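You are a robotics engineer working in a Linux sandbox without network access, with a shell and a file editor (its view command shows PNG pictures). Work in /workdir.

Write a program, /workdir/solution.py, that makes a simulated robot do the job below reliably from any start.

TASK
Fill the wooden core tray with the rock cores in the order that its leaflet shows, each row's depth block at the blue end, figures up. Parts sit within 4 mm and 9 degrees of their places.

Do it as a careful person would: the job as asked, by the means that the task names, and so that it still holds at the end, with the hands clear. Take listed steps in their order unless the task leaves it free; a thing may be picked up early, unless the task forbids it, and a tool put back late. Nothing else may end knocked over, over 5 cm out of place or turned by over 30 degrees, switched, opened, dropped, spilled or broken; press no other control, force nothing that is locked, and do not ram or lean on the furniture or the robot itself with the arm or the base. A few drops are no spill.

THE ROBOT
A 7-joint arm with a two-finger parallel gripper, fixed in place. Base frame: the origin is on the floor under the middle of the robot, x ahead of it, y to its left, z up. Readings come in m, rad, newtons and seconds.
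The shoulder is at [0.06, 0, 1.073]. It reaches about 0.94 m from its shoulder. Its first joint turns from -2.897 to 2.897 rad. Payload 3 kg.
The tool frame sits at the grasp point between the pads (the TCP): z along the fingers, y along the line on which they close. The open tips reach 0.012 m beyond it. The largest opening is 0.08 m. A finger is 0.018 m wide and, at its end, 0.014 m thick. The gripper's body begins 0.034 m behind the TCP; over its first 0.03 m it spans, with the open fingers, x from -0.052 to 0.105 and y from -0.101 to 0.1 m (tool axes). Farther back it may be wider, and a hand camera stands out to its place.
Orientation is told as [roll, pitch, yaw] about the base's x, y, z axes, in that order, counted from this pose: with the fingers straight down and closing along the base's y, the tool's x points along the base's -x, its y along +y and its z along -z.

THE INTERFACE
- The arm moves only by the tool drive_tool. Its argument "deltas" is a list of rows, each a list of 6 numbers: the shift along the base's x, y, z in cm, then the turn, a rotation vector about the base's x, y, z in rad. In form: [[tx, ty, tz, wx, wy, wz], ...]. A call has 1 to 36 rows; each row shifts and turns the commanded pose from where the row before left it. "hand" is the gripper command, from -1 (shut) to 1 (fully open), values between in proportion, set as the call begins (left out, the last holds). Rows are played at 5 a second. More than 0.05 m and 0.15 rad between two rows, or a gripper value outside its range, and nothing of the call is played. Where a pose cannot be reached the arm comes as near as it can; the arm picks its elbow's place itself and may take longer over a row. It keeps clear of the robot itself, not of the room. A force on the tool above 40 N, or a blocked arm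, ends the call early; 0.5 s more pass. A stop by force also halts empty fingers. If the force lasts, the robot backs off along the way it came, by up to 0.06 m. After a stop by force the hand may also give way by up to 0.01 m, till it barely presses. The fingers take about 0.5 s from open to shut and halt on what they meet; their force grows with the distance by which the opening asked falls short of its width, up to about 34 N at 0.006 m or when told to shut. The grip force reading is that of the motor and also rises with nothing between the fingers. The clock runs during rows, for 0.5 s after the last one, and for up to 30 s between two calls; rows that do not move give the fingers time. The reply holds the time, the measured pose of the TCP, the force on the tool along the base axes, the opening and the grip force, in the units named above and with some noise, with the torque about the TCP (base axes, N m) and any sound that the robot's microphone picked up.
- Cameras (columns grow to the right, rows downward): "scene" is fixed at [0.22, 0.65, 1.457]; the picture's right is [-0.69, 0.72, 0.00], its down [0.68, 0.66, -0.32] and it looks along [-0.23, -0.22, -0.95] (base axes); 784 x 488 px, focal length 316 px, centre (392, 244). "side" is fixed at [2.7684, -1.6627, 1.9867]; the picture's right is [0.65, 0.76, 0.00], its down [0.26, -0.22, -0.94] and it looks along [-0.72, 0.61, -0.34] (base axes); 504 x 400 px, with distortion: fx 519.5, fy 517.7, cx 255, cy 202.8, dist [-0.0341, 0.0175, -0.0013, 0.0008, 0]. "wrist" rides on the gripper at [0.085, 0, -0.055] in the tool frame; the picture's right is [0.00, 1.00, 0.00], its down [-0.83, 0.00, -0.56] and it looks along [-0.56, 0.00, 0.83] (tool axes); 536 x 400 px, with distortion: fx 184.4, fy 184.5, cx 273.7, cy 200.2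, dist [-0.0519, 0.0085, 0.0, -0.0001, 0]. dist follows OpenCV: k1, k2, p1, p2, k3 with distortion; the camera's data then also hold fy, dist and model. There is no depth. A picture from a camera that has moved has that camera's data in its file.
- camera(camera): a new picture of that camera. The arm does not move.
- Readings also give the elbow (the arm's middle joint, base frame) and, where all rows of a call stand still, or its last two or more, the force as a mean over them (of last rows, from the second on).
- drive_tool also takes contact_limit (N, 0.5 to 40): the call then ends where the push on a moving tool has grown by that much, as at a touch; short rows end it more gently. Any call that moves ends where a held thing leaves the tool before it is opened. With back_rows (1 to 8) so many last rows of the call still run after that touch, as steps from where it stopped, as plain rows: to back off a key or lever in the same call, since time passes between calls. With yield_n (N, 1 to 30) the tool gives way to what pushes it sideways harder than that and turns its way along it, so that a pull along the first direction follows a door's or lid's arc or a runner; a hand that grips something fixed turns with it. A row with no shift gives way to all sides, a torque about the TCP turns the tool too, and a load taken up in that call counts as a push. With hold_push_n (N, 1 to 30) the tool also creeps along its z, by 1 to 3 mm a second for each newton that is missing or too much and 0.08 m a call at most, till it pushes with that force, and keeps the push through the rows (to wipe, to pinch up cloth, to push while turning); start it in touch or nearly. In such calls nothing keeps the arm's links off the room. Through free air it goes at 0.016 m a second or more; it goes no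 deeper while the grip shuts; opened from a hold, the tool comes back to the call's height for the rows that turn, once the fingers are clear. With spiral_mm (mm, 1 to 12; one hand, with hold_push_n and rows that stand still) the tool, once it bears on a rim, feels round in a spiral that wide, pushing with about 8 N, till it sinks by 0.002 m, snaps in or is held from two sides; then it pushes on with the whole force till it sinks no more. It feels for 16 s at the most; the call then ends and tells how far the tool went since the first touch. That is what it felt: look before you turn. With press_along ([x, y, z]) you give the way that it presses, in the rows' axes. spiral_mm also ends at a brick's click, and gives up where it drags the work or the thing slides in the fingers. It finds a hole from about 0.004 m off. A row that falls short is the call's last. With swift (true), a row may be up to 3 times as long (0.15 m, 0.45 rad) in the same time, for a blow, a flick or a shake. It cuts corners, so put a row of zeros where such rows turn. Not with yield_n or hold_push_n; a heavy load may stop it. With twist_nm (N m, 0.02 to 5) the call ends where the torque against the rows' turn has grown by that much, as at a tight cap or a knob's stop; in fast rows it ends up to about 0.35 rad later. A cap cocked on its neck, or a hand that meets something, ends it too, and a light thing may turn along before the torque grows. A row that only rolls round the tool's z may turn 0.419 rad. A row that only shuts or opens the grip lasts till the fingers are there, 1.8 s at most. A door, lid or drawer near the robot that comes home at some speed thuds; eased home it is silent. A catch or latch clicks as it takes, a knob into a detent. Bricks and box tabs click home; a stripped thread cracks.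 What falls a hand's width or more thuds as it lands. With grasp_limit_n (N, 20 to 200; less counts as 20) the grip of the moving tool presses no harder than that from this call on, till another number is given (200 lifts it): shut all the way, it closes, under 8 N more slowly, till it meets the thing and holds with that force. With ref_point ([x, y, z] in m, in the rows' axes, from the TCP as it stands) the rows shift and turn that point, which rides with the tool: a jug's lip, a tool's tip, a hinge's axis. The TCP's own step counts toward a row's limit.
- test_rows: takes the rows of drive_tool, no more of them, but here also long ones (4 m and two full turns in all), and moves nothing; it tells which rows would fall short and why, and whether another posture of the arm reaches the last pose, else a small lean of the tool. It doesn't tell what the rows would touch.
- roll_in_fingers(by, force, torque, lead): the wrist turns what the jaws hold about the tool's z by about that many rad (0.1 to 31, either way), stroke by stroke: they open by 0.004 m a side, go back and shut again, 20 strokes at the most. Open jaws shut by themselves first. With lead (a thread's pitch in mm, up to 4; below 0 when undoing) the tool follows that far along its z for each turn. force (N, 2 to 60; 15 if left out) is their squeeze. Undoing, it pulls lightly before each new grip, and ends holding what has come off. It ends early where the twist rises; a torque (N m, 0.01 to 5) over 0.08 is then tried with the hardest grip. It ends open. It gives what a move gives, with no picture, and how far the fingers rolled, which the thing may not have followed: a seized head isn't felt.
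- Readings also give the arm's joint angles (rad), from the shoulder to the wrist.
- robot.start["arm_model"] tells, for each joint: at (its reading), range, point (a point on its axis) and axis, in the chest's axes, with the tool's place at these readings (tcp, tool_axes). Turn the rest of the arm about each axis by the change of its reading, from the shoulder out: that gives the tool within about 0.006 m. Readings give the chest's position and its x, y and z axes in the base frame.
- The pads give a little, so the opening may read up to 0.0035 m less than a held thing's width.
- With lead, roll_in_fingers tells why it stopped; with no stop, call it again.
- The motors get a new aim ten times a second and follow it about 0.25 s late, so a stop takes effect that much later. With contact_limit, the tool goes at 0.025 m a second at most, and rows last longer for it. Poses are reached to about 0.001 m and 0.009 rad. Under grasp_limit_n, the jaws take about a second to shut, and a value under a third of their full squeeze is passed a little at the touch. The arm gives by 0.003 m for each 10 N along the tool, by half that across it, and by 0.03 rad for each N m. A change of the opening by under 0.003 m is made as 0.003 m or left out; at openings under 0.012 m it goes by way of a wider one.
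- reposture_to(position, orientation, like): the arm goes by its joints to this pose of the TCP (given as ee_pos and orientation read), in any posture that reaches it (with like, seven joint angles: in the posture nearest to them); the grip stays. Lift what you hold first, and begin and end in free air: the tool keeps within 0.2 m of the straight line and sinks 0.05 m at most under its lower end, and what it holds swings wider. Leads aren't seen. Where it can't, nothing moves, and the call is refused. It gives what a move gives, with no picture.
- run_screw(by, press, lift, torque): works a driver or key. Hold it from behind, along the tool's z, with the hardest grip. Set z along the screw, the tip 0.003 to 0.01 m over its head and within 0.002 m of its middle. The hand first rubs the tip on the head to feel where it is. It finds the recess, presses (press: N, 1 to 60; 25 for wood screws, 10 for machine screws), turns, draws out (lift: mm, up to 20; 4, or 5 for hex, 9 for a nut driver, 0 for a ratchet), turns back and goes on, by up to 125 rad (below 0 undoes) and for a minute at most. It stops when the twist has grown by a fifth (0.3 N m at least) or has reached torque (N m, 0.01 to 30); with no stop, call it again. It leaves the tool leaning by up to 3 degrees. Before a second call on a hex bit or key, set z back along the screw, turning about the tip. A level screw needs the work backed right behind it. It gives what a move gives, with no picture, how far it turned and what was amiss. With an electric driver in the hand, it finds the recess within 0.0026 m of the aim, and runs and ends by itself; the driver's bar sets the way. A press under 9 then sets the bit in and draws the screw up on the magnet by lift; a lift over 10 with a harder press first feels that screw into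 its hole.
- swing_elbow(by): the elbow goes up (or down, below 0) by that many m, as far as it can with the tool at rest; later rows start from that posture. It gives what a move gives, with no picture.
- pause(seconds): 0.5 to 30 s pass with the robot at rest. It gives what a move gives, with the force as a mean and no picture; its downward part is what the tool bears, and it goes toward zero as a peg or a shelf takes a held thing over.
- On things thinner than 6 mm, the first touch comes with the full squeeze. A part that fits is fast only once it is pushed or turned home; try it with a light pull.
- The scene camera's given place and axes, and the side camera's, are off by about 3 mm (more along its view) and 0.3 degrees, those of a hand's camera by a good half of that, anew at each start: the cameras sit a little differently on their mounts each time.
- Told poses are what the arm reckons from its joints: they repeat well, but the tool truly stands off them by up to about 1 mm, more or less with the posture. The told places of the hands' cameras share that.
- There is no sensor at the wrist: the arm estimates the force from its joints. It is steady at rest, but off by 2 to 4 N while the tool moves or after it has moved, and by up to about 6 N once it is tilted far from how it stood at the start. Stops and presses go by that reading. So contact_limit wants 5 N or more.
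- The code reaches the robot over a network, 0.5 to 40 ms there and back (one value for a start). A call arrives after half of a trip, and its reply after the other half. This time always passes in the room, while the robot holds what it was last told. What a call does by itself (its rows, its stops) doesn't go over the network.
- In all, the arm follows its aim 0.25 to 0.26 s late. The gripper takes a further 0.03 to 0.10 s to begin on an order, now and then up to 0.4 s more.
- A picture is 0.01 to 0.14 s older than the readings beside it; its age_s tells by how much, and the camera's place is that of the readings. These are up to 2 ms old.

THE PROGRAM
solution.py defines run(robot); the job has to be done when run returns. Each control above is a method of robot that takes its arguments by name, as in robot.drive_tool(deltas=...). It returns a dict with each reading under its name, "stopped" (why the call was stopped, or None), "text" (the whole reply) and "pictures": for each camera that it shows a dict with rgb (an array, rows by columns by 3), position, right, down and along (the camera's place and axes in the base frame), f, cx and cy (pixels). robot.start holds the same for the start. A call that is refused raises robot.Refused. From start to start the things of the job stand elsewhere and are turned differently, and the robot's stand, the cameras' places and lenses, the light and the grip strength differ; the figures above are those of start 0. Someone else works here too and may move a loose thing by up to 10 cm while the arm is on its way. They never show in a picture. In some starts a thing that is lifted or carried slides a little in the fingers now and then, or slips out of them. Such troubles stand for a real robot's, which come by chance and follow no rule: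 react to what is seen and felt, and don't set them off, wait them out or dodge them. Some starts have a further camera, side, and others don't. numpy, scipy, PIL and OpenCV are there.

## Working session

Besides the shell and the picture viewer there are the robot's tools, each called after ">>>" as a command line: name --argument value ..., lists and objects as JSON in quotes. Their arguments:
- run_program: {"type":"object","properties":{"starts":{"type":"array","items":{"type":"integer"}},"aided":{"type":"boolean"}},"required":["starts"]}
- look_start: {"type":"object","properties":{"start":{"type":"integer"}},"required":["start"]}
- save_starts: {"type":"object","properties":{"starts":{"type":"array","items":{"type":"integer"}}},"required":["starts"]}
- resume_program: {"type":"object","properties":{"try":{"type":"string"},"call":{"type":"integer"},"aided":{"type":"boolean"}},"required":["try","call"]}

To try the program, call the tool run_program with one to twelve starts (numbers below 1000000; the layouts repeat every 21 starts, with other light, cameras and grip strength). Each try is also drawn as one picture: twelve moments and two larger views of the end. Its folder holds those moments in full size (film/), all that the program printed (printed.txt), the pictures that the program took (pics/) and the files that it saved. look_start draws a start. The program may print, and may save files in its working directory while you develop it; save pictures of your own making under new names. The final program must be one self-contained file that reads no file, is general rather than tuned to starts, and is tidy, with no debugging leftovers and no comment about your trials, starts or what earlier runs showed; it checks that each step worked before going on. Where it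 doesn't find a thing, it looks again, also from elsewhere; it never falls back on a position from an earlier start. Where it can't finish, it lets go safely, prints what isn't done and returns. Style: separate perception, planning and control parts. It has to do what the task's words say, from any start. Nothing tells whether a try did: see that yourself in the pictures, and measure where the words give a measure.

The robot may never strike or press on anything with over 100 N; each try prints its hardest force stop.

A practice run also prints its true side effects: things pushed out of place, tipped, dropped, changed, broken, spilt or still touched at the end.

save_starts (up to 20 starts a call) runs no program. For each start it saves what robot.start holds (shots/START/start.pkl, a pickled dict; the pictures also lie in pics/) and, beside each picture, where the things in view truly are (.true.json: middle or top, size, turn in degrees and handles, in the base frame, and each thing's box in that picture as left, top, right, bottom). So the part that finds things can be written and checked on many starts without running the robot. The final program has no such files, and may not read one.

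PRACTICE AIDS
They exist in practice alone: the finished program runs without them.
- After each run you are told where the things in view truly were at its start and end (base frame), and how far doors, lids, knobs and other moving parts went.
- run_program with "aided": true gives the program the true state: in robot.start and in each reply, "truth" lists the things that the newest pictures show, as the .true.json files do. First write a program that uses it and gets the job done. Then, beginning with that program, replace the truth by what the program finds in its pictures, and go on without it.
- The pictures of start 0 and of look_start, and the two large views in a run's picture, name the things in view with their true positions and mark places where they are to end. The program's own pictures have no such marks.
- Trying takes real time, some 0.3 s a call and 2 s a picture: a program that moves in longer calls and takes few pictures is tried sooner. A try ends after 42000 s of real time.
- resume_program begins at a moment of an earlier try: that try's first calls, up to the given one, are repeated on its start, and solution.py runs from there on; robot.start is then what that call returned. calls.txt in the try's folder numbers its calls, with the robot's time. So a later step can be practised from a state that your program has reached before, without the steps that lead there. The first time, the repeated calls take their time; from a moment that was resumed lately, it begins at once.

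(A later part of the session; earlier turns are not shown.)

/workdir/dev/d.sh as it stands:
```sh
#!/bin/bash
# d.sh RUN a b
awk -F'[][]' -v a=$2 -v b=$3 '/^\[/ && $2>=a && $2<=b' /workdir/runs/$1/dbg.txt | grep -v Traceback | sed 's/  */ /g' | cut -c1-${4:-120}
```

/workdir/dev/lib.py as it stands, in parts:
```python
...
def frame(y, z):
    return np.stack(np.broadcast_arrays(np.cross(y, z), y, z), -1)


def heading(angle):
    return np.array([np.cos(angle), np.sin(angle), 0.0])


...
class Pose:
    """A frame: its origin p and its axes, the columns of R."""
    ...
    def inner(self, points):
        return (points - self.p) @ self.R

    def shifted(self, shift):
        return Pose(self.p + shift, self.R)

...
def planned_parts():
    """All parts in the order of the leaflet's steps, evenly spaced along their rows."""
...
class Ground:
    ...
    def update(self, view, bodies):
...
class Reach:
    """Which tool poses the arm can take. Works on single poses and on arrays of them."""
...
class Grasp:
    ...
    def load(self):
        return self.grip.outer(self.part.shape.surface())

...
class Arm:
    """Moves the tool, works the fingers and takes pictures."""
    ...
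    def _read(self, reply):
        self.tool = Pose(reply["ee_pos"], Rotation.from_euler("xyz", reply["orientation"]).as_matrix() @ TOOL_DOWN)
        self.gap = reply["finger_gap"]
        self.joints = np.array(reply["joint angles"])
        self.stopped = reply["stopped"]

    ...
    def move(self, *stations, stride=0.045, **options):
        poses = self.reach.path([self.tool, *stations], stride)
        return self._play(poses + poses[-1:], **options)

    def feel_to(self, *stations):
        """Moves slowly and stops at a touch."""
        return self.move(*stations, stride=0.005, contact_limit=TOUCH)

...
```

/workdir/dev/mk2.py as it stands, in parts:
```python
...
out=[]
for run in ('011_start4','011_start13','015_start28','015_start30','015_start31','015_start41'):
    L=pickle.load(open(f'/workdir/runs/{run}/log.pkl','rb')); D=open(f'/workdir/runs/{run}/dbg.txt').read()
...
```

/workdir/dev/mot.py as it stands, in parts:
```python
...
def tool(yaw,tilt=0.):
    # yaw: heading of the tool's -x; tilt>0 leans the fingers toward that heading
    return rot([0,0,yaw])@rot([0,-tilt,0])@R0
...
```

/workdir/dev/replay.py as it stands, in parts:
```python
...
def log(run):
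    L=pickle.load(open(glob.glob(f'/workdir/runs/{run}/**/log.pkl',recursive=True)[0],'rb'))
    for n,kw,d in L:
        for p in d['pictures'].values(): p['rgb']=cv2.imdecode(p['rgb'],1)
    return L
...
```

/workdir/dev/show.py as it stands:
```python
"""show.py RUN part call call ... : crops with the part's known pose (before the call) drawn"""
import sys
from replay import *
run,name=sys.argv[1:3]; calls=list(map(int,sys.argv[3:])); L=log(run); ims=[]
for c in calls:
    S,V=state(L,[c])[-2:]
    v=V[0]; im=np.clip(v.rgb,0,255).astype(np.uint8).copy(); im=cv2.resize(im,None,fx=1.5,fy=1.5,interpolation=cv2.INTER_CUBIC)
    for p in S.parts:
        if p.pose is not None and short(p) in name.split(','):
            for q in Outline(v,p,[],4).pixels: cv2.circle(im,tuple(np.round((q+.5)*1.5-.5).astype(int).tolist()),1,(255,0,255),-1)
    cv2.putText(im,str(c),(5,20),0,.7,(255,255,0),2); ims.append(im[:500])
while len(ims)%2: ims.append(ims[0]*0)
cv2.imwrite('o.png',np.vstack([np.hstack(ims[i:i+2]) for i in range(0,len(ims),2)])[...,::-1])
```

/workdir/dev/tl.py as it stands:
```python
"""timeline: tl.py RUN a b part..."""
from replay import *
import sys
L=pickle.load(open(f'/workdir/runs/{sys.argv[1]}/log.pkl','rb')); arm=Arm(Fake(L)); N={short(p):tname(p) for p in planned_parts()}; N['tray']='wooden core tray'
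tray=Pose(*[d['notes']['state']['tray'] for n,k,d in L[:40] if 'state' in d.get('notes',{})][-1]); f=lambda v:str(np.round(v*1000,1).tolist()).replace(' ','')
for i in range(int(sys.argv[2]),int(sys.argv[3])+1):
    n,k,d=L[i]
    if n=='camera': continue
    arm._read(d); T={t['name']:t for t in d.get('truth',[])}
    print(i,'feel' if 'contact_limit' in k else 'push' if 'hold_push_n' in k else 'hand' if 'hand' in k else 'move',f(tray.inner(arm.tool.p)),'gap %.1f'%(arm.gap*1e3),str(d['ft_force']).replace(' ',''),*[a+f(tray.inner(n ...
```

View /workdir/dev/o.png

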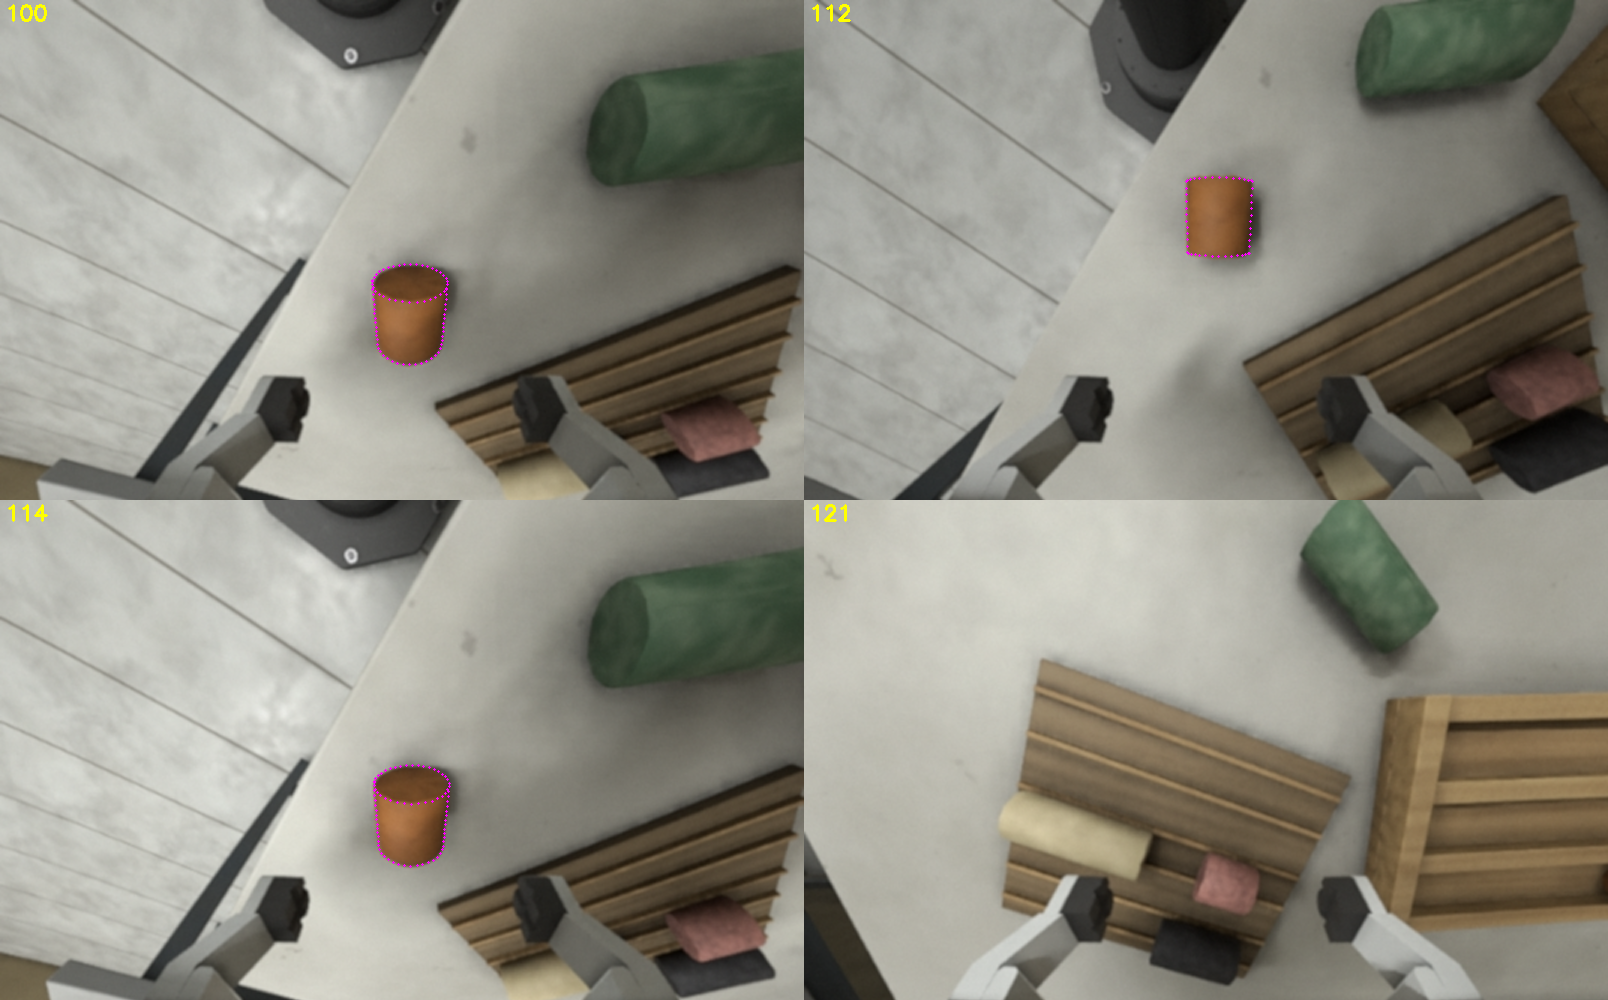

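```bash
cd /workdir/dev; cat slips.py; python slips.py 00 01 2>&1 | tail -60
```

```text
"""all slips: where, how fast, where the part went"""
from replay import *
import sys,re
for f in sorted(sum([glob.glob(f'/workdir/runs/{a}*/log.pkl') for a in sys.argv[1:]],[])):
    D=open(f.replace('log.pkl','dbg.txt')).read()
    if 'left the fingers' not in D: continue
    L=pickle.load(open(f,'rb')); arm=Arm(Fake(L)); P={p.name:p for p in planned_parts()}
    tray=Pose(*[d['notes']['state']['tray'] for n,k,d in L if 'state' in d.get('notes',{})][-1])
    for m in re.finditer(r'\[(\d+)\] SETBACK the (.*) left the fingers',D):
        i=int(m[1]); p=P[m[2]]
        while i>0 and 'left the tool' not in (L[i][2].get('stopped') or '') and int(m[1])-i<3: i-=1
        n,kw,d=L[i]; arm._read(d); row=re.search(r'row (\d+)',d['stopped'] or 'row 1'); row=int(row[1]); v=np.array(kw.get('deltas',[[0]*6]))[row-1]
        later=[t for n,k,e in L[i:i+12] for t in e.get('truth',[]) if t['name']==tname(p)]
        print(f[14:-8],i,short(p),'at',np.round(tray.inner(arm.tool.p),3),'row',row,'/',len(kw.get('deltas',[])),'v',np.round(v[:3]@tray.R*5),'axis',np.round(arm.tool.R[:,0]@tray.R,1)[:2],'->',[np.round(tray.inner(np.array(t['centre'])),3).tolist() for t in later[:1]+later[-1:]])
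009_start1 54 red at [ 0.073 -0.135  0.096] row 7 / 25 v [-6.  5. -0.] axis [ 0.9 -0.5] -> [[0.009, -0.202, 0.01], [0.009, -0.202, 0.01]]
009_start13 37 yell at [-0.112 -0.026  0.096] row 11 / 14 v [-5.  5. -0.] axis [ 1.  -0.2] -> [[-0.075, -0.029, 0.048], [-0.075, -0.029, 0.048]]
009_start13 213 red at [ 0.072 -0.143  0.079] row 6 / 9 v [-0.  0.  4.] axis [ 1.  -0.1] -> [[0.108, -0.15, 0.01], [0.108, -0.15, 0.01]]
009_start13 622 gnei52 at [-0.403  0.159  0.089] row 8 / 8 v [0. 0. 0.] axis [ 1.  -0.1] -> [[-0.373, 0.065, 0.034], [-0.373, 0.055, 0.027]]
011_start1 284 gran40 at [0.235 0.007 0.088] row 4 / 20 v [-6. -2. -0.] axis [1.  0.2] -> [[0.258, 0.013, 0.027], [0.258, 0.013, 0.027]]
011_start13 104 sand40 at [ 0.332 -0.198  0.084] row 7 / 8 v [-0. -0.  4.] axis [-0.8 -0.6] -> [[0.333, -0.199, 0.018], [0.366, -0.157, 0.018]]
011_start13 145 sand65 at [-0.294  0.141  0.066] row 5 / 8 v [-0. -0.  5.] axis [ 1.  -0.2] -> [[-0.293, 0.141, 0.026], [-0.293, 0.141, 0.026]]
011_start3 71 whit at [-0.137 -0.055  0.095] row 12 / 12 v [0. 0. 0.] axis [1. 0.] -> [[-0.116, -0.055, 0.041], [-0.116, -0.056, 0.041]]
011_start3 280 basa68 at [ 0.046 -0.052  0.088] row 17 / 27 v [-9. -0. -0.] axis [1. 0.] -> [[0.084, -0.053, 0.034], [0.084, -0.053, 0.034]]
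015_start36 342 red at [ 0.101 -0.124  0.067] row 5 / 9 v [0. 0. 5.] axis [ 0.1 -1. ] -> [[0.096, -0.123, 0.02], [0.096, -0.123, 0.02]]
015_start36 358 red at [-0.014 -0.045  0.096] row 10 / 21 v [-8.  6.  0.] axis [ 0.7 -0.7] -> [[-0.008, -0.051, 0.032], [-0.008, -0.051, 0.032]]
015_start36 1384 red at [-0.165  0.01   0.094] row 9 / 13 v [ 4.  7. -0.] axis [1.  0.1] -> [[-0.178, -0.013, 0.02], [-0.178, -0.013, 0.02]]
015_start36 1663 whit at [ 0.234 -0.059  0.092] row 8 / 9 v [0. 0. 3.] axis [ 0.7 -0.7] -> [[0.255, -0.083, 0.01], [0.255, -0.083, 0.01]]
015_start36 1870 basa40 at [-0.055 -0.057  0.091] row 6 / 7 v [0. 0. 3.] axis [ 1. -0.] -> [[-0.056, -0.057, 0.034], [-0.056, -0.057, 0.034]]
015_start36 1937 gnei52 at [ 0.106 -0.056  0.081] row 5 / 7 v [0. 0. 4.] axis [ 1. -0.] -> [[0.105, -0.058, 0.034], [0.105, -0.058, 0.034]]
015_start36 1986 schi48 at [ 0.204 -0.046  0.088] row 18 / 30 v [-9.  2. -0.] axis [ 1.  -0.3] -> [[0.223, -0.05, 0.019], [0.223, -0.05, 0.019]]
015_start36 3818 gran40 at [0.224 0.09  0.089] row 7 / 24 v [-7. -4. -0.] axis [ 0.9 -0.3] -> [[0.296, 0.152, 0.019], [0.379, 0.247, 0.019]]
015_start40 276 gran40 at [ 0.257 -0.012  0.08 ] row 6 / 8 v [-0.  0.  4.] axis [ 1.  -0.1] -> [[0.257, -0.012, 0.026], [0.356, -0.016, 0.026]]
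015_start40 345 gnei52 at [-0.124 -0.129  0.105] row 22 / 32 v [ 8.  0. -0.] axis [0.9 0.4] -> [[-0.132, -0.153, 0.018], [-0.241, -0.297, -0.722]]
016_start33 87 sand95 at [-0.399 -0.118  0.088] row 8 / 8 v [0. 0. 0.] axis [ 1. -0.] -> [[-0.399, -0.118, 0.026], [-0.399, -0.118, 0.026]]
016_start33 119 sand40 at [ 0.158 -0.038  0.089] row 17 / 31 v [-8.  5. -0.] axis [ 0.4 -0.9] -> [[0.19, -0.041, 0.018], [0.19, -0.041, 0.018]]
016_start39 117 sand40 at [ 0.211 -0.023  0.088] row 11 / 17 v [ 1.  9. -0.] axis [ 1.  -0.2] -> [[0.21, -0.038, 0.018], [0.21, -0.038, 0.018]]
016_start48 54 red at [-0.028 -0.15   0.096] row 3 / 3 v [0. 0. 0.] axis [ 0.4 -0.9] -> [[0.039, -0.179, 0.009], [0.039, -0.178, 0.009]]
017_start36 261 gran40 at [ 0.202 -0.034  0.088] row 9 / 22 v [-9. -1. -0.] axis [1.  0.3] -> [[0.19, -0.045, 0.02], [0.19, -0.045, 0.02]]
018_start50 189 schi48 at [-0.391  0.048  0.08 ] row 6 / 8 v [ 0. -0.  4.] axis [ 1.  -0.2] -> []
018_start50 255 basa40 at [-0.099 -0.13   0.087] row 7 / 14 v [ 6.  7. -0.] axis [ 1. -0.] -> []
018_start53 240 basa40 at [-0.26  -0.089  0.087] row 7 / 8 v [-0. -0.  3.] axis [1. 0.] -> []
019_start76 104 sand40 at [ 0.332 -0.199  0.089] row 9 / 9 v [0. 0. 0.] axis [-0.8 -0.6] -> []
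019_start76 119 sand40 at [ 0.218 -0.115  0.089] row 11 / 29 v [-7.  5. -0.] axis [-0.1 -1. ] -> []
```

```bash
cd /workdir/dev; ./d.sh 019_start66 250 335 | grep -v "confirm \(yell\|red\|whit\|sand\|lime\|basa\|gran\)" ; python show.py 019_start66 schi48,schi80 253 261 277 285; python - <<'E'
from replay import *
for r in('019_start66','019_start72'):
    L=pickle.load(open(f'/workdir/runs/{r}/log.pkl','rb'))
    for i,(n,k,d) in enumerate(L):
        if d.get('stopped'): print(r,i,{a:b for a,b in k.items() if a!='deltas'},d['stopped'][:110],d.get('ft_force'))
E
```

```text
[251] confirm schi48 True 1 [1.0, 1.0] 
[253] confirm schi48 False 1 [0.0, 0.0] none
[253] SETBACK the 48 mm schist core is not where it was
[259] confirm gnei52 True 2 [0.35, 0.31] 
[259] review 3 missing []
[261] confirm schi48 True 1 [0.98, 0.95] 
[261] SETBACK the 48 mm schist core cannot be grasped
[267] confirm schi48 True 3 [0.24, 0.14] 
[267] confirm gnei52 True 3 [0.28, 0.29] 
[267] review 3 missing []
[269] confirm schi48 True 1 [0.93, 0.89] 
[269] SETBACK the 48 mm schist core cannot be grasped
[275] confirm schi80 True 3 [0.95, 0.94] 
[275] review 3 missing []
[277] confirm schi80 True 1 [0.97, 0.99] 
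[279] confirm schi80 True 1 [0.98, 0.97] 
[279] confirm schi80 True 2 [0.98, 0.96] 
[282] PICKED schi80 tilt 0 w [36.0, 44.0, 35.7] grip [0.0, -0.0, 5.8] twist 1.7 direct True
[283] short stopped in row 1: the held thing left the tool; the commanded pose is now the measured one [-0.1, 0.0, -60.5
[285] held False [0.0, 0.0, 0.0] [0.0, 0.0, 0.0] 
[285] PUT_IN FAILED
[286] ASIDE schi80 [0.2596, 0.0547, 0.0256]
[288] held False [0.0, 0.0, 0.0] [0.0, 0.0, -0.0] 
[297] confirm schi80 False 3 [0.0, 0.0] none
[297] SETBACK the 80 mm schist core is not where it was
[303] review 3 missing []
[305] confirm schi80 True 1 [0.97, 0.97] 
[307] confirm schi80 True 1 [0.97, 0.97] 
[307] confirm schi80 True 2 [0.99, 0.94] 
[310] PICKED schi80 tilt 0 w [36.0, 44.0, 35.7] grip [0.8, -0.0, 5.8] twist 1.7 direct True
[313] held False [0.0, 0.0, 0.0] [0.0, 0.0, -0.0] 
[313] PUT_IN FAILED
[314] ASIDE schi80 [0.2589, 0.0549, 0.0256]
[316] held False [0.0, 0.0, 0.0] [0.0, -0.0, -0.0] 
[325] confirm schi80 False 3 [0.0, 0.01] none
[325] SETBACK the 80 mm schist core is not where it was
[331] review 3 missing []
[333] confirm schi80 True 1 [0.98, 1.0] 
[335] confirm schi80 True 1 [0.98, 0.97] 
[335] confirm schi80 True 2 [0.99, 0.94] 
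019_start66 282 {'hand': -1.0} stopped in row 1: the force on the tool passed its limit at 40 N (the readings are from after the stop); the c [-1.3, 1.0, -0.4]
019_start66 283 {} stopped in row 1: the held thing left the tool; the commanded pose is now the measured one [-0.3, 1.1, -0.1]
019_start66 310 {'hand': -1.0} stopped in row 1: the force on the tool passed its limit at 40 N (the readings are from after the stop); the c [-1.2, 0.8, -0.3]
019_start72 71 {'hand': np.float64(-2.220446049250313e-16)} stopped in row 2: the force on the tool passed its limit at 40 N (the readings are from after the stop); the c [0.9, 0.1, 0.7]
```

View /workdir/dev/o.png

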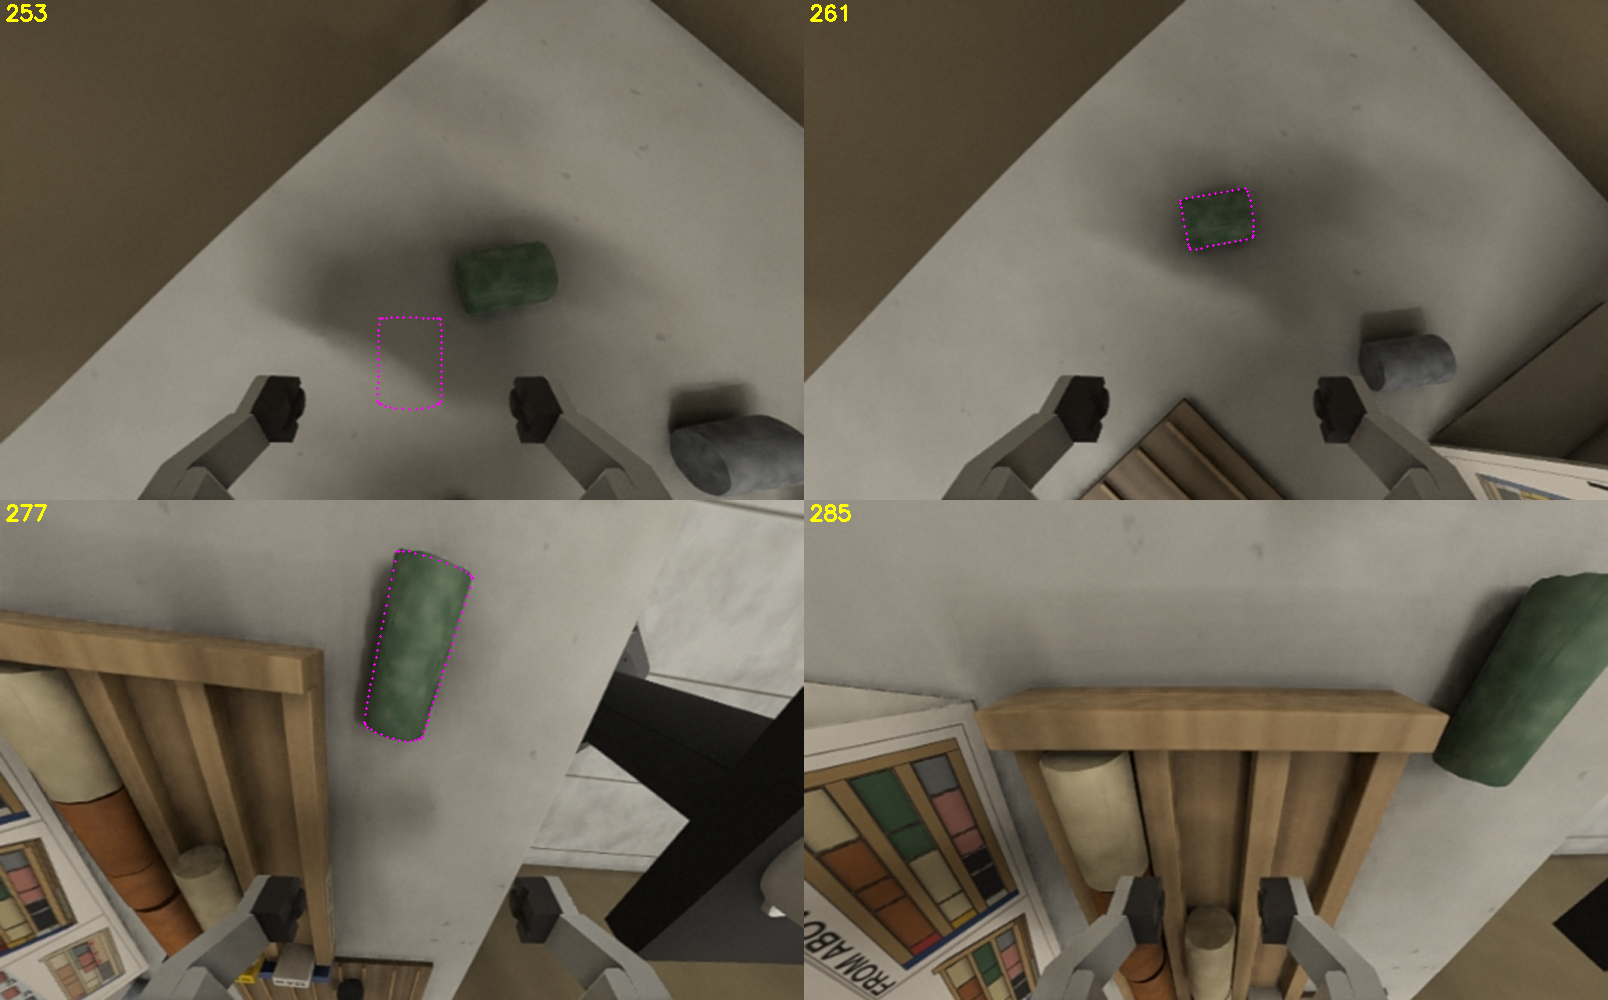

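```bash
cd /workdir/dev; for s in 018_start56 018_start58 019_start63 019_start66 019_start72 019_start75 019_start64; do echo $s; ./d.sh $s 30 92 | grep -E "PICKED|SEAT|SLID|MOVED" | cut -c1-100; done; python - <<'E'
from replay import *
for r in('018_start56','018_start58','019_start63','019_start66','019_start72','019_start75','019_start64','016_start47','015_start30','016_start42'):
    L=pickle.load(open(f'/workdir/runs/{r}/log.pkl','rb')); P=planned_parts(); last=None; o=[]
    for i,(n,k,d) in enumerate(L[:110]):
        st=d.get('notes',{}).get('state')
        if st and st['parts'][0]:
            tr=Pose(*st['tray']); e=np.round((tr.inner(st['parts'][0][0])-P[0].place)*1e3,1)[:2].tolist()
            T={t['name']:t for t in d.get('truth',[])}
            if abs(e[0])<20 and abs(e[1])<20 and e!=last: o.append((i,e)+((np.round((tr.inner(np.array(T[P[0].name]['centre']))-P[0].place)*1e3,1)[:2].tolist(),) if P[0].name in T else ())); last=e
    print(r,str(o).replace(' ',''))
E
grep -h PICKED ../runs/01[1-9]*/dbg.txt | grep -o "w \[[0-9.]*, [0-9.]*" | sort | uniq -c
```

```text
018_start56
[35] PICKED yell tilt 0 w [36.0, 50.0, 35.9] grip [-3.7, 0.0, 12.5] twist -0.1 direct True
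[45] SEAT yell [-0.6, 0.6, 0.0] 0.0 deg
[52] PICKED red tilt 0 w [36.0, 50.0, 35.9] grip [-2.7, 0.0, 12.2] twist 2.7 direct True
[62] SEAT red [-0.5, 1.0, 0.0] 0.7 deg
[69] PICKED yell tilt 0 w [36.0, 40.0, 35.9] grip [-2.9, 0.0, 11.5] twist 1.2 direct True
[72] SLID
[74] SEAT yell [0.6, 0.3, 0.8] 0.3 deg
[81] PICKED whit tilt 0 w [36.0, 50.0, 35.9] grip [-3.0, -0.0, 12.5] twist 2.2 direct True
[91] SEAT whit [0.2, -0.8, 0.0] 0.2 deg
018_start58
[35] PICKED yell tilt 0 w [36.0, 50.0, 36.0] grip [-2.9, 0.0, 12.0] twist 0.6 direct True
[45] SEAT yell [-0.3, 0.6, 0.0] 0.1 deg
[52] PICKED red tilt 0 w [36.0, 50.0, 36.0] grip [-3.2, 0.0, 11.7] twist -0.0 direct True
[62] SEAT red [0.2, 0.9, -0.0] 0.8 deg
[69] PICKED yell tilt 0 w [36.0, 40.0, 36.0] grip [-2.9, -0.0, 11.5] twist 1.2 direct True
[72] SLID
[74] SEAT yell [0.7, 0.6, 0.6] 0.4 deg
[81] PICKED whit tilt 0 w [36.0, 50.0, 36.0] grip [-2.9, -0.0, 12.4] twist -0.9 direct True
[91] SEAT whit [0.1, -1.3, 0.0] 0.2 deg
019_start63
[35] PICKED yell tilt 0 w [36.0, 50.0, 36.0] grip [-3.0, 0.0, 12.2] twist 1.1 direct True
[45] SEAT yell [-0.1, 0.1, 0.0] 0.0 deg
[52] PICKED red tilt 0 w [36.0, 50.0, 36.0] grip [-2.9, -0.0, 11.7] twist 1.9 direct True
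[62] SEAT red [0.0, 1.0, 0.0] 0.2 deg
[69] PICKED yell tilt 0 w [36.0, 40.0, 36.0] grip [-3.4, -0.0, 10.8] twist 1.2 direct True
[72] SLID
[74] SEAT yell [0.3, -0.2, 0.8] 0.8 deg
[81] PICKED whit tilt 0 w [36.0, 50.0, 36.3] grip [-2.3, 0.0, 12.6] twist 0.2 direct True
[91] TRAY MOVED
019_start66
[35] PICKED yell tilt 0 w [36.0, 50.0, 36.0] grip [-2.9, -0.0, 12.9] twist 2.5 direct True
[45] SEAT yell [-0.7, -0.5, -0.0] 0.4 deg
[52] PICKED red tilt 0 w [36.0, 50.0, 36.0] grip [-2.6, 0.0, 11.6] twist 2.1 direct True
[62] SEAT red [-0.3, 1.3, -0.0] 0.6 deg
[69] PICKED yell tilt 0 w [36.0, 40.0, 36.0] grip [-2.3, -0.0, 11.9] twist 1.3 direct True
[72] SLID
[74] SEAT yell [0.2, -0.0, 0.6] 0.6 deg
[81] PICKED whit tilt 0 w [36.0, 50.0, 36.0] grip [-2.5, -0.0, 11.4] twist 1.6 direct True
[91] SEAT whit [-1.0, -0.8, 0.0] 0.0 deg
019_start72
[35] PICKED yell tilt 0 w [36.0, 50.0, 36.0] grip [-3.2, -0.0, 11.1] twist -0.1 direct True
[45] SEAT yell [-0.4, 0.1, 0.0] 0.0 deg
[52] PICKED red tilt 0 w [36.0, 50.0, 36.0] grip [-2.9, 0.0, 11.7] twist 0.2 direct True
[62] SEAT red [-0.0, 0.9, 0.0] 1.5 deg
[69] PICKED yell tilt 0 w [36.0, 40.0, 36.0] grip [-2.4, -0.0, 12.1] twist 1.3 direct True
[72] SLID
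[74] SEAT yell [1.0, 0.5, 0.8] 0.2 deg
[81] PICKED whit tilt 0 w [36.0, 50.0, 36.0] grip [-3.0, 0.0, 12.2] twist 0.2 direct True
[91] SEAT whit [0.3, -0.9, 0.0] 0.0 deg
019_start75
[35] PICKED yell tilt 15 w [36.0, 50.0, 36.0] grip [0.5, 0.0, 12.2] twist 2.9 direct True
[45] SEAT yell [0.0, -0.2, 0.0] 0.9 deg
[52] PICKED red tilt 0 w [36.0, 50.0, 36.0] grip [-3.5, -0.0, 11.9] twist 1.2 direct True
[62] SEAT red [-1.0, 0.7, 0.0] 0.5 deg
[69] PICKED yell tilt 0 w [36.0, 40.0, 36.0] grip [-3.5, -0.0, 12.4] twist 1.4 direct True
[72] SLID
[74] SEAT yell [0.1, 0.7, 0.2] 0.2 deg
[81] PICKED whit tilt 0 w [36.0, 50.0, 36.0] grip [-2.7, -0.0, 12.3] twist -0.2 direct True
[91] SEAT whit [-0.0, -1.2, 0.0] 0.3 deg
019_start64
[35] PICKED yell tilt 0 w [36.0, 50.0, 36.0] grip [-3.2, -0.0, 11.8] twist 2.7 direct True
[45] SEAT yell [-1.0, 0.0, 0.0] 0.2 deg
[52] PICKED red tilt 5 w [36.0, 50.0, 36.0] grip [-3.6, 0.0, 11.5] twist 0.9 direct True
[62] SEAT red [0.2, 0.7, 0.0] 0.8 deg
[69] PICKED whit tilt 0 w [36.0, 50.0, 36.0] grip [-3.1, -0.0, 12.4] twist 0.9 direct True
[79] SEAT whit [0.8, -0.5, 0.0] 0.2 deg
[86] PICKED yell tilt 0 w [36.0, 40.0, 36.0] grip [-2.8, 0.0, 12.3] twist 1.1 direct True
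[89] SLID
[91] SEAT yell [0.9, 0.6, 0.7] 0.2 deg
018_start56 [(45,[-0.6,0.2]),(47,[-0.6,0.6]),(64,[6.0,-1.0]),(66,[5.1,-0.0]),(74,[1.2,-0.2]),(76,[0.6,0.3]),(93,[-0.5,0.7])]
018_start58 [(45,[-0.0,0.5]),(47,[-0.3,0.6]),(64,[3.7,-1.4]),(66,[3.2,-0.9]),(74,[0.8,0.2]),(76,[0.7,0.6]),(93,[0.9,0.8])]
019_start63 [(45,[0.2,-0.0]),(47,[-0.1,0.1]),(64,[0.3,-0.1]),(66,[0.3,0.1]),(74,[0.6,-0.5]),(76,[0.3,-0.2]),(99,[-0.8,0.6])]
019_start66 [(45,[-0.6,-0.6]),(47,[-0.7,-0.5]),(64,[3.0,-0.5]),(66,[2.6,-0.1]),(74,[0.3,-0.2]),(76,[0.2,-0.0]),(93,[1.0,0.8])]
019_start72 [(45,[-0.5,-0.1]),(47,[-0.4,0.1]),(64,[3.9,0.2]),(66,[3.7,-0.1]),(74,[0.7,0.7]),(76,[1.0,0.5]),(93,[-0.2,0.8])]
019_start75 [(45,[-0.4,-0.3]),(47,[0.0,-0.2]),(64,[4.7,-1.3]),(66,[4.3,-1.2]),(74,[-0.0,0.6]),(76,[0.1,0.7]),(93,[0.2,0.7])]
019_start64 [(45,[-0.5,0.0]),(47,[-1.0,0.0]),(64,[-0.3,-0.3]),(81,[3.4,0.7]),(83,[3.1,0.7]),(91,[0.7,0.5]),(93,[0.9,0.6])]
016_start47 [(45,[0.7,0.2],[2.9,-0.6]),(47,[0.6,0.2],[2.9,-0.6]),(64,[1.7,0.3],[5.0,-1.3]),(81,[11.6,-0.6],[12.8,-0.6]),(83,[11.2,-0.1],[12.8,-0.6]),(91,[0.6,0.4],[2.2,0.1]),(93,[0.7,0.6],[2.2,0.1])]
015_start30 [(45,[0.0,0.4],[1.5,0.1]),(47,[0.1,0.9],[1.5,0.1]),(64,[0.5,-0.3],[3.5,-0.9]),(81,[1.1,-0.2],[2.5,1.1]),(98,[1.2,0.3],[2.5,1.1])]
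016_start42 [(45,[-0.5,-0.5],[0.9,-0.7]),(47,[-0.7,-0.4],[0.9,-0.7]),(64,[0.1,-0.6],[1.6,-1.4]),(81,[-0.8,-0.4],[-1.9,3.6]),(103,[-1.7,0.5],[-1.3,1.4]),(105,[-1.7,1.0],[-1.3,1.4])]
      5 w [18.0, 32.0
     24 w [36.0, 40.0
     18 w [36.0, 44.0
    627 w [36.0, 50.0
      1 w [38.0, 46.0
      2 w [38.0, 52.0
      9 w [40.0, 54.0
      2 w [52.0, 66.0
      1 w [68.0, 80.0
```

```bash
cd /workdir/dev; python tl.py 016_start47 53 82 yell red whit; python tl.py 019_start72 66 73; python tl.py 019_start66 280 284; python - <<'E'
from replay import *
L=pickle.load(open(f'/workdir/runs/019_start66/log.pkl','rb'))
print(L[282][2]['text']); print(L[283][2]['text'])
L=pickle.load(open(f'/workdir/runs/019_start72/log.pkl','rb'))
print(L[71][2]['text'])
E
```

```text
53 move [70.5,-165.6,95.3] gap 35.9 [-0.9,0.0,-2.1] yell[-136.4,-0.6,33.7] red[68.2,-166.5,82.7] whit[10.1,-124.1,18.7] 
54 move [-135.8,54.8,94.8] gap 35.9 [-1.7,1.4,0.0] yell[-136.4,-0.6,33.7] red[-138.0,54.5,81.7] whit[10.1,-124.1,18.7] 
56 move [-133.6,55.6,90.6] gap 35.9 [-0.5,1.0,0.1] yell[-136.4,-0.6,33.7] red[-135.8,55.2,78.7] whit[10.1,-124.1,18.7] 
57 feel [-137.0,54.3,62.5] gap 35.9 [-0.5,-1.1,-0.5] yell[-136.4,-0.6,33.7] red[-138.7,53.8,49.7] whit[10.1,-124.1,18.7] 
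58 feel [-136.0,55.6,46.0] gap 35.9 [-0.5,-1.3,0.9] yell[-136.4,-0.6,33.7] red[-138.7,55.2,33.7] whit[10.1,-124.1,18.7] 
59 hand [-136.0,55.4,46.0] gap 39.9 [-0.5,-1.4,-0.1] yell[-134.3,-1.3,33.7] red[-138.7,55.2,33.7] whit[10.1,-124.1,18.7] 
60 move [-136.0,55.2,75.4] gap 39.9 [0.0,-0.5,-0.7] yell[-134.3,-1.3,33.7] red[-138.7,55.2,33.7] whit[10.1,-124.1,18.7] 
61 hand [-201.5,40.1,106.5] gap 80.0 [-0.1,0.8,-0.6] yell[-134.3,-1.3,33.7] red[-138.7,55.2,33.7] whit[10.1,-124.1,18.7] 
63 hand [-11.7,-190.7,123.0] gap 80.0 [0.0,-0.9,-0.7] yell[-134.3,-1.3,33.7] red[-138.7,55.2,33.7] whit[10.1,-124.1,18.7] 
65 hand [11.5,-121.4,75.7] gap 80.0 [0.7,0.9,-0.5] yell[-134.3,-1.3,33.7] red[-138.7,55.2,33.7] whit[10.1,-124.1,18.7] 
67 hand [10.6,-121.4,75.5] gap 50.0 [0.6,0.3,-0.3] yell[-134.3,-1.3,33.7] red[-138.7,55.2,33.7] whit[10.1,-124.1,18.7] 
68 feel [10.8,-121.7,31.5] gap 50.0 [-0.8,0.9,1.3] yell[-134.3,-1.3,33.7] red[-138.7,55.2,33.7] whit[10.1,-124.1,18.7] 
69 hand [10.8,-121.7,31.5] gap 35.9 [-0.8,0.9,1.3] yell[-134.3,-1.3,33.7] red[-138.7,55.2,33.7] whit[10.8,-124.8,18.7] 
70 move [11.2,-122.1,95.2] gap 35.9 [0.6,0.3,-2.2] yell[-134.3,-1.3,33.7] red[-138.7,55.2,33.7] whit[10.1,-125.5,82.7] 
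71 move [-136.4,-55.2,94.3] gap 35.9 [-0.4,0.1,-0.3] yell[-134.3,-1.3,33.7] red[-138.7,55.2,33.7] whit[-139.2,-55.8,81.7] 
73 move [-134.0,-55.0,90.9] gap 35.9 [-0.9,0.5,0.2] yell[-134.3,-1.3,33.7] red[-138.7,55.2,33.7] whit[-136.4,-55.8,78.7] 
74 feel [-136.8,-54.4,63.6] gap 35.9 [0.4,-0.2,-0.8] yell[-134.3,-1.3,33.7] red[-138.7,55.2,33.7] whit[-139.2,-54.4,50.7] 
75 feel [-136.1,-55.2,46.7] gap 35.9 [-0.3,0.6,0.4] yell[-134.3,-1.3,33.7] red[-138.7,55.2,33.7] whit[-138.5,-55.1,33.7] 
76 hand [-136.0,-55.3,46.6] gap 39.9 [-0.2,0.5,0.6] yell[-126.5,-0.6,33.7] red[-138.7,55.2,33.7] whit[-138.5,-55.1,33.7] 
77 move [-136.4,-55.2,76.0] gap 39.9 [-0.9,1.8,-1.6] yell[-126.5,-0.6,33.7] red[-138.7,55.2,33.7] whit[-138.5,-55.1,33.7] 
78 hand [-201.2,-71.7,106.6] gap 80.0 [-0.7,1.3,-0.6] yell[-126.5,-0.6,33.7] red[-138.7,55.2,33.7] whit[-138.5,-55.1,33.7] 
80 hand [-190.5,-15.4,116.1] gap 80.0 [0.2,1.6,-0.9] yell[-126.5,-0.6,33.7] red[-138.7,55.2,33.7] whit[-138.5,-55.1,33.7] 
82 hand [-124.7,-0.6,76.5] gap 80.0 [0.7,1.7,-0.3] yell[-126.5,-0.6,33.7] red[-138.7,55.2,33.7] whit[-138.5,-55.1,33.7] 
67 hand [-132.4,-0.3,77.2] gap 40.0 [1.5,0.4,0.4] 
68 feel [-133.4,-0.5,46.0] gap 40.0 [0.3,-0.4,0.2] 
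69 hand [-133.4,-0.6,46.1] gap 36.0 [0.3,-0.4,0.2] 
70 feel [-136.2,0.7,47.4] gap 36.0 [0.3,-0.6,-0.4] 
71 hand [-136.2,0.5,47.6] gap 44.9 [0.9,0.1,0.7] STOP
72 move [-135.8,0.5,77.3] gap 44.9 [1.9,1.0,-0.9] 
73 hand [-202.0,-14.7,108.0] gap 80.0 [1.9,0.7,-1.3] 
280 hand [165.9,-131.1,78.5] gap 43.8 [-0.3,1.9,-1.0] 
281 feel [166.2,-131.2,23.6] gap 43.8 [-0.9,1.1,-0.4] 
282 hand [166.2,-131.4,23.5] gap 35.7 [-1.3,1.0,-0.4] STOP
283 move [166.2,-131.5,29.2] gap 36.0 [-0.3,1.1,-0.1] STOP
284 move [107.6,9.1,87.4] gap 35.7 [-0.4,0.6,-0.7] 
clock: 492.7
ee_pos: [0.5039, -0.1165, 0.7617]
orientation: [-0.002, -0.002, 1.423]
ft_force: [-1.3, 1.0, -0.4]
mean force: [-1.99, 1.67, 1.86]
wrist_torque: [-0.24, -0.11, 0.23]
finger_gap: 0.0357
gripper_force: 37.6
joint angles: [-0.723, 0.476, 0.356, 2.457, -0.609, 0.281, -1.234]
elbow: [0.2392, -0.1189, 1.3179]
joints allow a turn about the tool's z of: [4.538, -2.793]
chest position: [0.0001, -0.0, 1.073]
chest axes: [[1.0, 0.0, 0.0], [0.0, 1.0, 0.0], [0.0, 0.0, 1.0]]
stops so far: 1, the hardest at 40 N
stopped in row 1: the force on the tool passed its limit at 40 N (the readings are from after the stop); the commanded pose is now the measured one
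clock: 493.3
ee_pos: [0.5038, -0.1165, 0.7674]
orientation: [-0.002, 0.0, 1.423]
ft_force: [-0.3, 1.1, -0.1]
wrist_torque: [-0.15, 0.02, 0.21]
finger_gap: 0.036
gripper_force: 1.0
joint angles: [-0.735, 0.459, 0.374, 2.464, -0.595, 0.291, -1.246]
elbow: [0.2351, -0.118, 1.3221]
joints allow a turn about the tool's z of: [4.538, -2.793]
chest position: [0.0001, -0.0, 1.073]
chest axes: [[1.0, 0.0, 0.0], [0.0, 1.0, 0.0], [0.0, 0.0, 1.0]]
stops so far: 1, the hardest at 40 N
stopped in row 1: the held thing left the tool; the commanded pose is now the measured one
clock: 147.5
ee_pos: [0.6858, 0.1361, 0.7864]
orientation: [-0.003, -0.004, 1.565]
ft_force: [0.9, 0.1, 0.7]
mean force: [-1.82, -0.77, 2.5]
wrist_torque: [-0.17, -0.03, -0.05]
finger_gap: 0.0449
gripper_force: 0.3
joint angles: [0.12, 0.7, 0.096, 1.841, -0.106, 0.602, -1.285]
elbow: [0.3228, 0.0398, 1.2621]
joints allow a turn about the tool's z of: [4.014, -2.793]
chest position: [-0.0, -0.0001, 1.0731]
chest axes: [[1.0, 0.0, 0.0], [0.0, 1.0, 0.0], [0.0, 0.0, 1.0]]
stops so far: 1, the hardest at 40 N
stopped in row 2: the force on the tool passed its limit at 40 N (the readings are from after the stop); the commanded pose is now the measured one
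```

```bash
cd /workdir/dev; cat > p4.py <<'E'

def run(robot):
    arm = Arm.__new__(Arm); arm.robot = robot; arm._read(robot.start); arm.reach = Reach([0.06, 0, 1.073])
    def truth():
        r = robot.camera(camera="scene"); T = {t['name']: t for t in r['truth']}
        r = robot.camera(camera="wrist"); T.update({t['name']: t for t in r['truth']}); return T
    def hand(g, n=3, **k):
        r = robot.drive_tool(deltas=[[0] * 6] * n, hand=2 * g / 80 - 1, **k); arm._read(r)
        return '%s>%.1f/%.0fN%s' % (g, r['finger_gap'] * 1e3, r['gripper_force'], ' STOP' if r['stopped'] else '')
    side = None
    for name, limit, seq in (('direct40', 200, (40,)), ('35,39', 200, (35, 39)), ('33,36,39', 200, (33, 36, 39)), ('30,39', 200, (30, 39)),
                             ('36,39', 200, (36, 39)), ('37', 200, (37,)), ('lim100 40', 100, (40,)), ('lim30 40', 30, (40,)), ('lim30 35,39', 30, (35, 39)), ('35,40', 200, (35, 40))):
        w = truth()['white depth block']; y = heading(np.radians(w['yaw']))
        y = y * np.sign(y @ arm.tool.R[:, 1]); R = frame(y, -Z)
        side = side or np.sign((arm.tool.p - w['centre']) @ y)
        goal = Pose(np.array(w['centre']) + side * y * (0.036 + 0.0165) + Z * 0.0118 + R[:, 0] * 0.003, R)
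        if arm.tool.p[2] > 0.8: arm.move(goal.shifted(0.065 * Z), stride=0.02)
        arm.feel_to(goal); a = np.array(truth()['white depth block']['centre'])
        o = [hand(0, 4, grasp_limit_n=limit)] + [hand(g) for g in seq]
        t = truth()['white depth block']; b = np.array(t['centre'])
        o.append(hand(0, 4))
        print(name, 'face %.1f -> %.1f' % tuple(((arm.tool.p - q) @ y * side - 0.018) * 1e3 for q in (a, b)), t['yaw'], *o)
E
cat lib.py p4.py > ../solution.py
```

```text
(no output)
```

>>> resume_program --try "019_start72" --call 53 --aided true

```text
start 72: the program ran to its end; ended at 190 s after 108 calls; force stops 0; side effects: ct block2 on the floor; ct block0 is still touched; picture: runs/020_start72/film.png
truly, at the start (base frame, m): red depth block middle [0.476, -0.144, 0.759], turned 84.0 degrees; long sandstone core middle [0.593, 0.489, 0.758], turned 139.0 degrees; short sandstone core middle [0.467, -0.436, 0.758], turned -26.0 degrees; medium sandstone core middle [0.776, 0.266, 0.763], turned -160.0 degrees; medium limestone core middle [0.648, 0.251, 0.766], turned -88.0 degrees; yellow depth block middle [0.52, 0.123, 0.759], turned -83.0 degrees; short limestone core middle [0.508, 0.245, 0.766], turned -88.0 degrees; long limestone core middle [0.685, -0.408, 0.766], turned -62.0 degrees; short schist core middle [0.643, 0.361, 0.766], turned -88.0 degrees; long schist core middle [0.572, -0.343, 0.766], turned -62.0 degrees; white depth block middle [0.478, 0.03, 0.759], turned 106.0 degrees; long basalt core middle [0.696, -0.278, 0.766], turned -62.0 degrees; short basalt core middle [0.578, 0.248, 0.766], turned -88.0 degrees; short granite core middle [0.634, -0.31, 0.766], turned -62.0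 degrees; long granite core middle [0.503, 0.355, 0.766], turned -88.0 degrees; gneiss core middle [0.859, 0.366, 0.758], turned 157.0 degrees
truly, at the end (base frame, m): red depth block middle [0.474, 0.059, 0.759], turned 123.0 degrees; long sandstone core middle [0.593, 0.489, 0.758], turned 139.0 degrees; short sandstone core middle [0.467, -0.436, 0.758], turned -26.0 degrees; medium sandstone core middle [0.776, 0.266, 0.763], turned -160.0 degrees; yellow depth block middle [0.685, 0.138, 0.774], turned 0.0 degrees; short limestone core middle [0.508, 0.245, 0.766], turned -88.0 degrees; long limestone core middle [0.685, -0.408, 0.766], turned -62.0 degrees; long schist core middle [0.572, -0.343, 0.766], turned -62.0 degrees; white depth block middle [0.165, -0.687, 0.009], turned -31.0 degrees; long basalt core middle [0.696, -0.278, 0.766], turned -62.0 degrees; short basalt core middle [0.578, 0.248, 0.766], turned -88.0 degrees; short granite core middle [0.634, -0.31, 0.766], turned -62.0 degrees; long granite core middle [0.503, 0.355, 0.766], turned -88.0 degrees; gneiss core middle [0.859, 0.366, 0.758], turned 157.0 degrees; wooden core tray middle [0.685, 0.0, 0.76], turned -90.0 degrees; long ribbed board middle [0.61, 0.304, 0.746], turned -88.0 degrees
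direct40 face 35.1 -> 40.2 107.0 0>36.0/31N 40>40.0/0N 0>36.2/31N
35,39 face 34.5 -> 50.0 112.0 0>36.0/31N 35>36.2/18N 39>39.1/0N 0>36.0/31N
33,36,39 face 34.8 -> 48.7 115.0 0>36.0/31N 33>36.0/18N 36>36.2/0N 39>39.1/0N 0>36.0/30N
30,39 face 34.4 -> 40.2 116.0 0>36.0/30N 30>36.0/31N 39>38.9/0N 0>36.0/31N
36,39 face 34.9 -> 40.3 115.0 0>36.0/31N 36>36.0/0N 39>39.1/0N 0>36.0/31N
37 face 34.5 -> 53.7 119.0 0>36.0/31N 37>37.1/0N 0>36.0/31N
lim100 40 face 34.8 -> 51.3 122.0 0>36.0/31N 40>40.0/0N 0>36.0/31N
lim30 40 face 34.9 -> -379.7 -109.0 0>36.0/31N 40>40.0/0N 0>36.0/31N
lim30 35,39 face -138.6 -> -138.6 -31.0 0>36.0/30N 35>36.0/19N 39>38.9/0N 0>36.0/31N
35,40 face -138.3 -> -138.3 -31.0 0>36.0/31N 35>36.0/19N 40>40.0/0N 0>36.0/31N
```

```bash
cd /workdir/dev; cat > p4.py <<'E'

def run(robot):
    arm = Arm.__new__(Arm); arm.robot = robot; arm._read(robot.start); arm.reach = Reach([0.06, 0, 1.073])
    def truth():
        r = robot.camera(camera="wrist"); return {t['name']: t for t in r['truth']}['white depth block']
    def hand(g, n=3, **k):
        r = robot.drive_tool(deltas=[[0] * 6] * n, hand=2 * g / 80 - 1, **k); arm._read(r)
        return '%s>%.1f%s' % (g, r['finger_gap'] * 1e3, ' STOP' if r['stopped'] else '')
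    side = None
    for name, face, seq in [('push', 30, ())] * 2 + [('direct', f, (40,)) for f in (46, 44, 42, 41, 40, 39, 38, 38, 37, 36)] + [('soft', f, (35, 39)) for f in (42, 40, 39, 38, 37, 36)] + [('36', f, (36, 39)) for f in (40, 39, 38, 37, 36)]:
        w = truth(); y = heading(np.radians(w['yaw']))
        if w['centre'][2] < 0.755: break
        y = y * np.sign(y @ arm.tool.R[:, 1]); R = frame(y, -Z)
        side = side or np.sign(-np.array(w['centre']) @ y)
        goal = Pose(np.array(w['centre']) + side * y * (0.018 + face / 1e3) + Z * 0.0118 + R[:, 0] * 0.000, R)
        if arm.tool.p[2] > 0.8:
            arm.move(goal.shifted(0.065 * Z + side * y * 0.01), stride=0.02); arm.feel_to(goal.shifted(side * y * 0.01))
        arm.feel_to(goal); a = np.array(truth()['centre'])
        o = [hand(g) for g in seq]
        b = np.array(truth()['centre'])
        o.append(hand(0, 4)); t = truth(); c = np.array(t['centre'])
        print(name, face, 'face %.1f -> %.1f -> %.1f' % tuple(((arm.tool.p - q) @ y * side - 0.018) * 1e3 for q in (a, b, c)), t['yaw'], *o)
E
cat lib.py p4.py > ../solution.py
```

```text
(no output)
```

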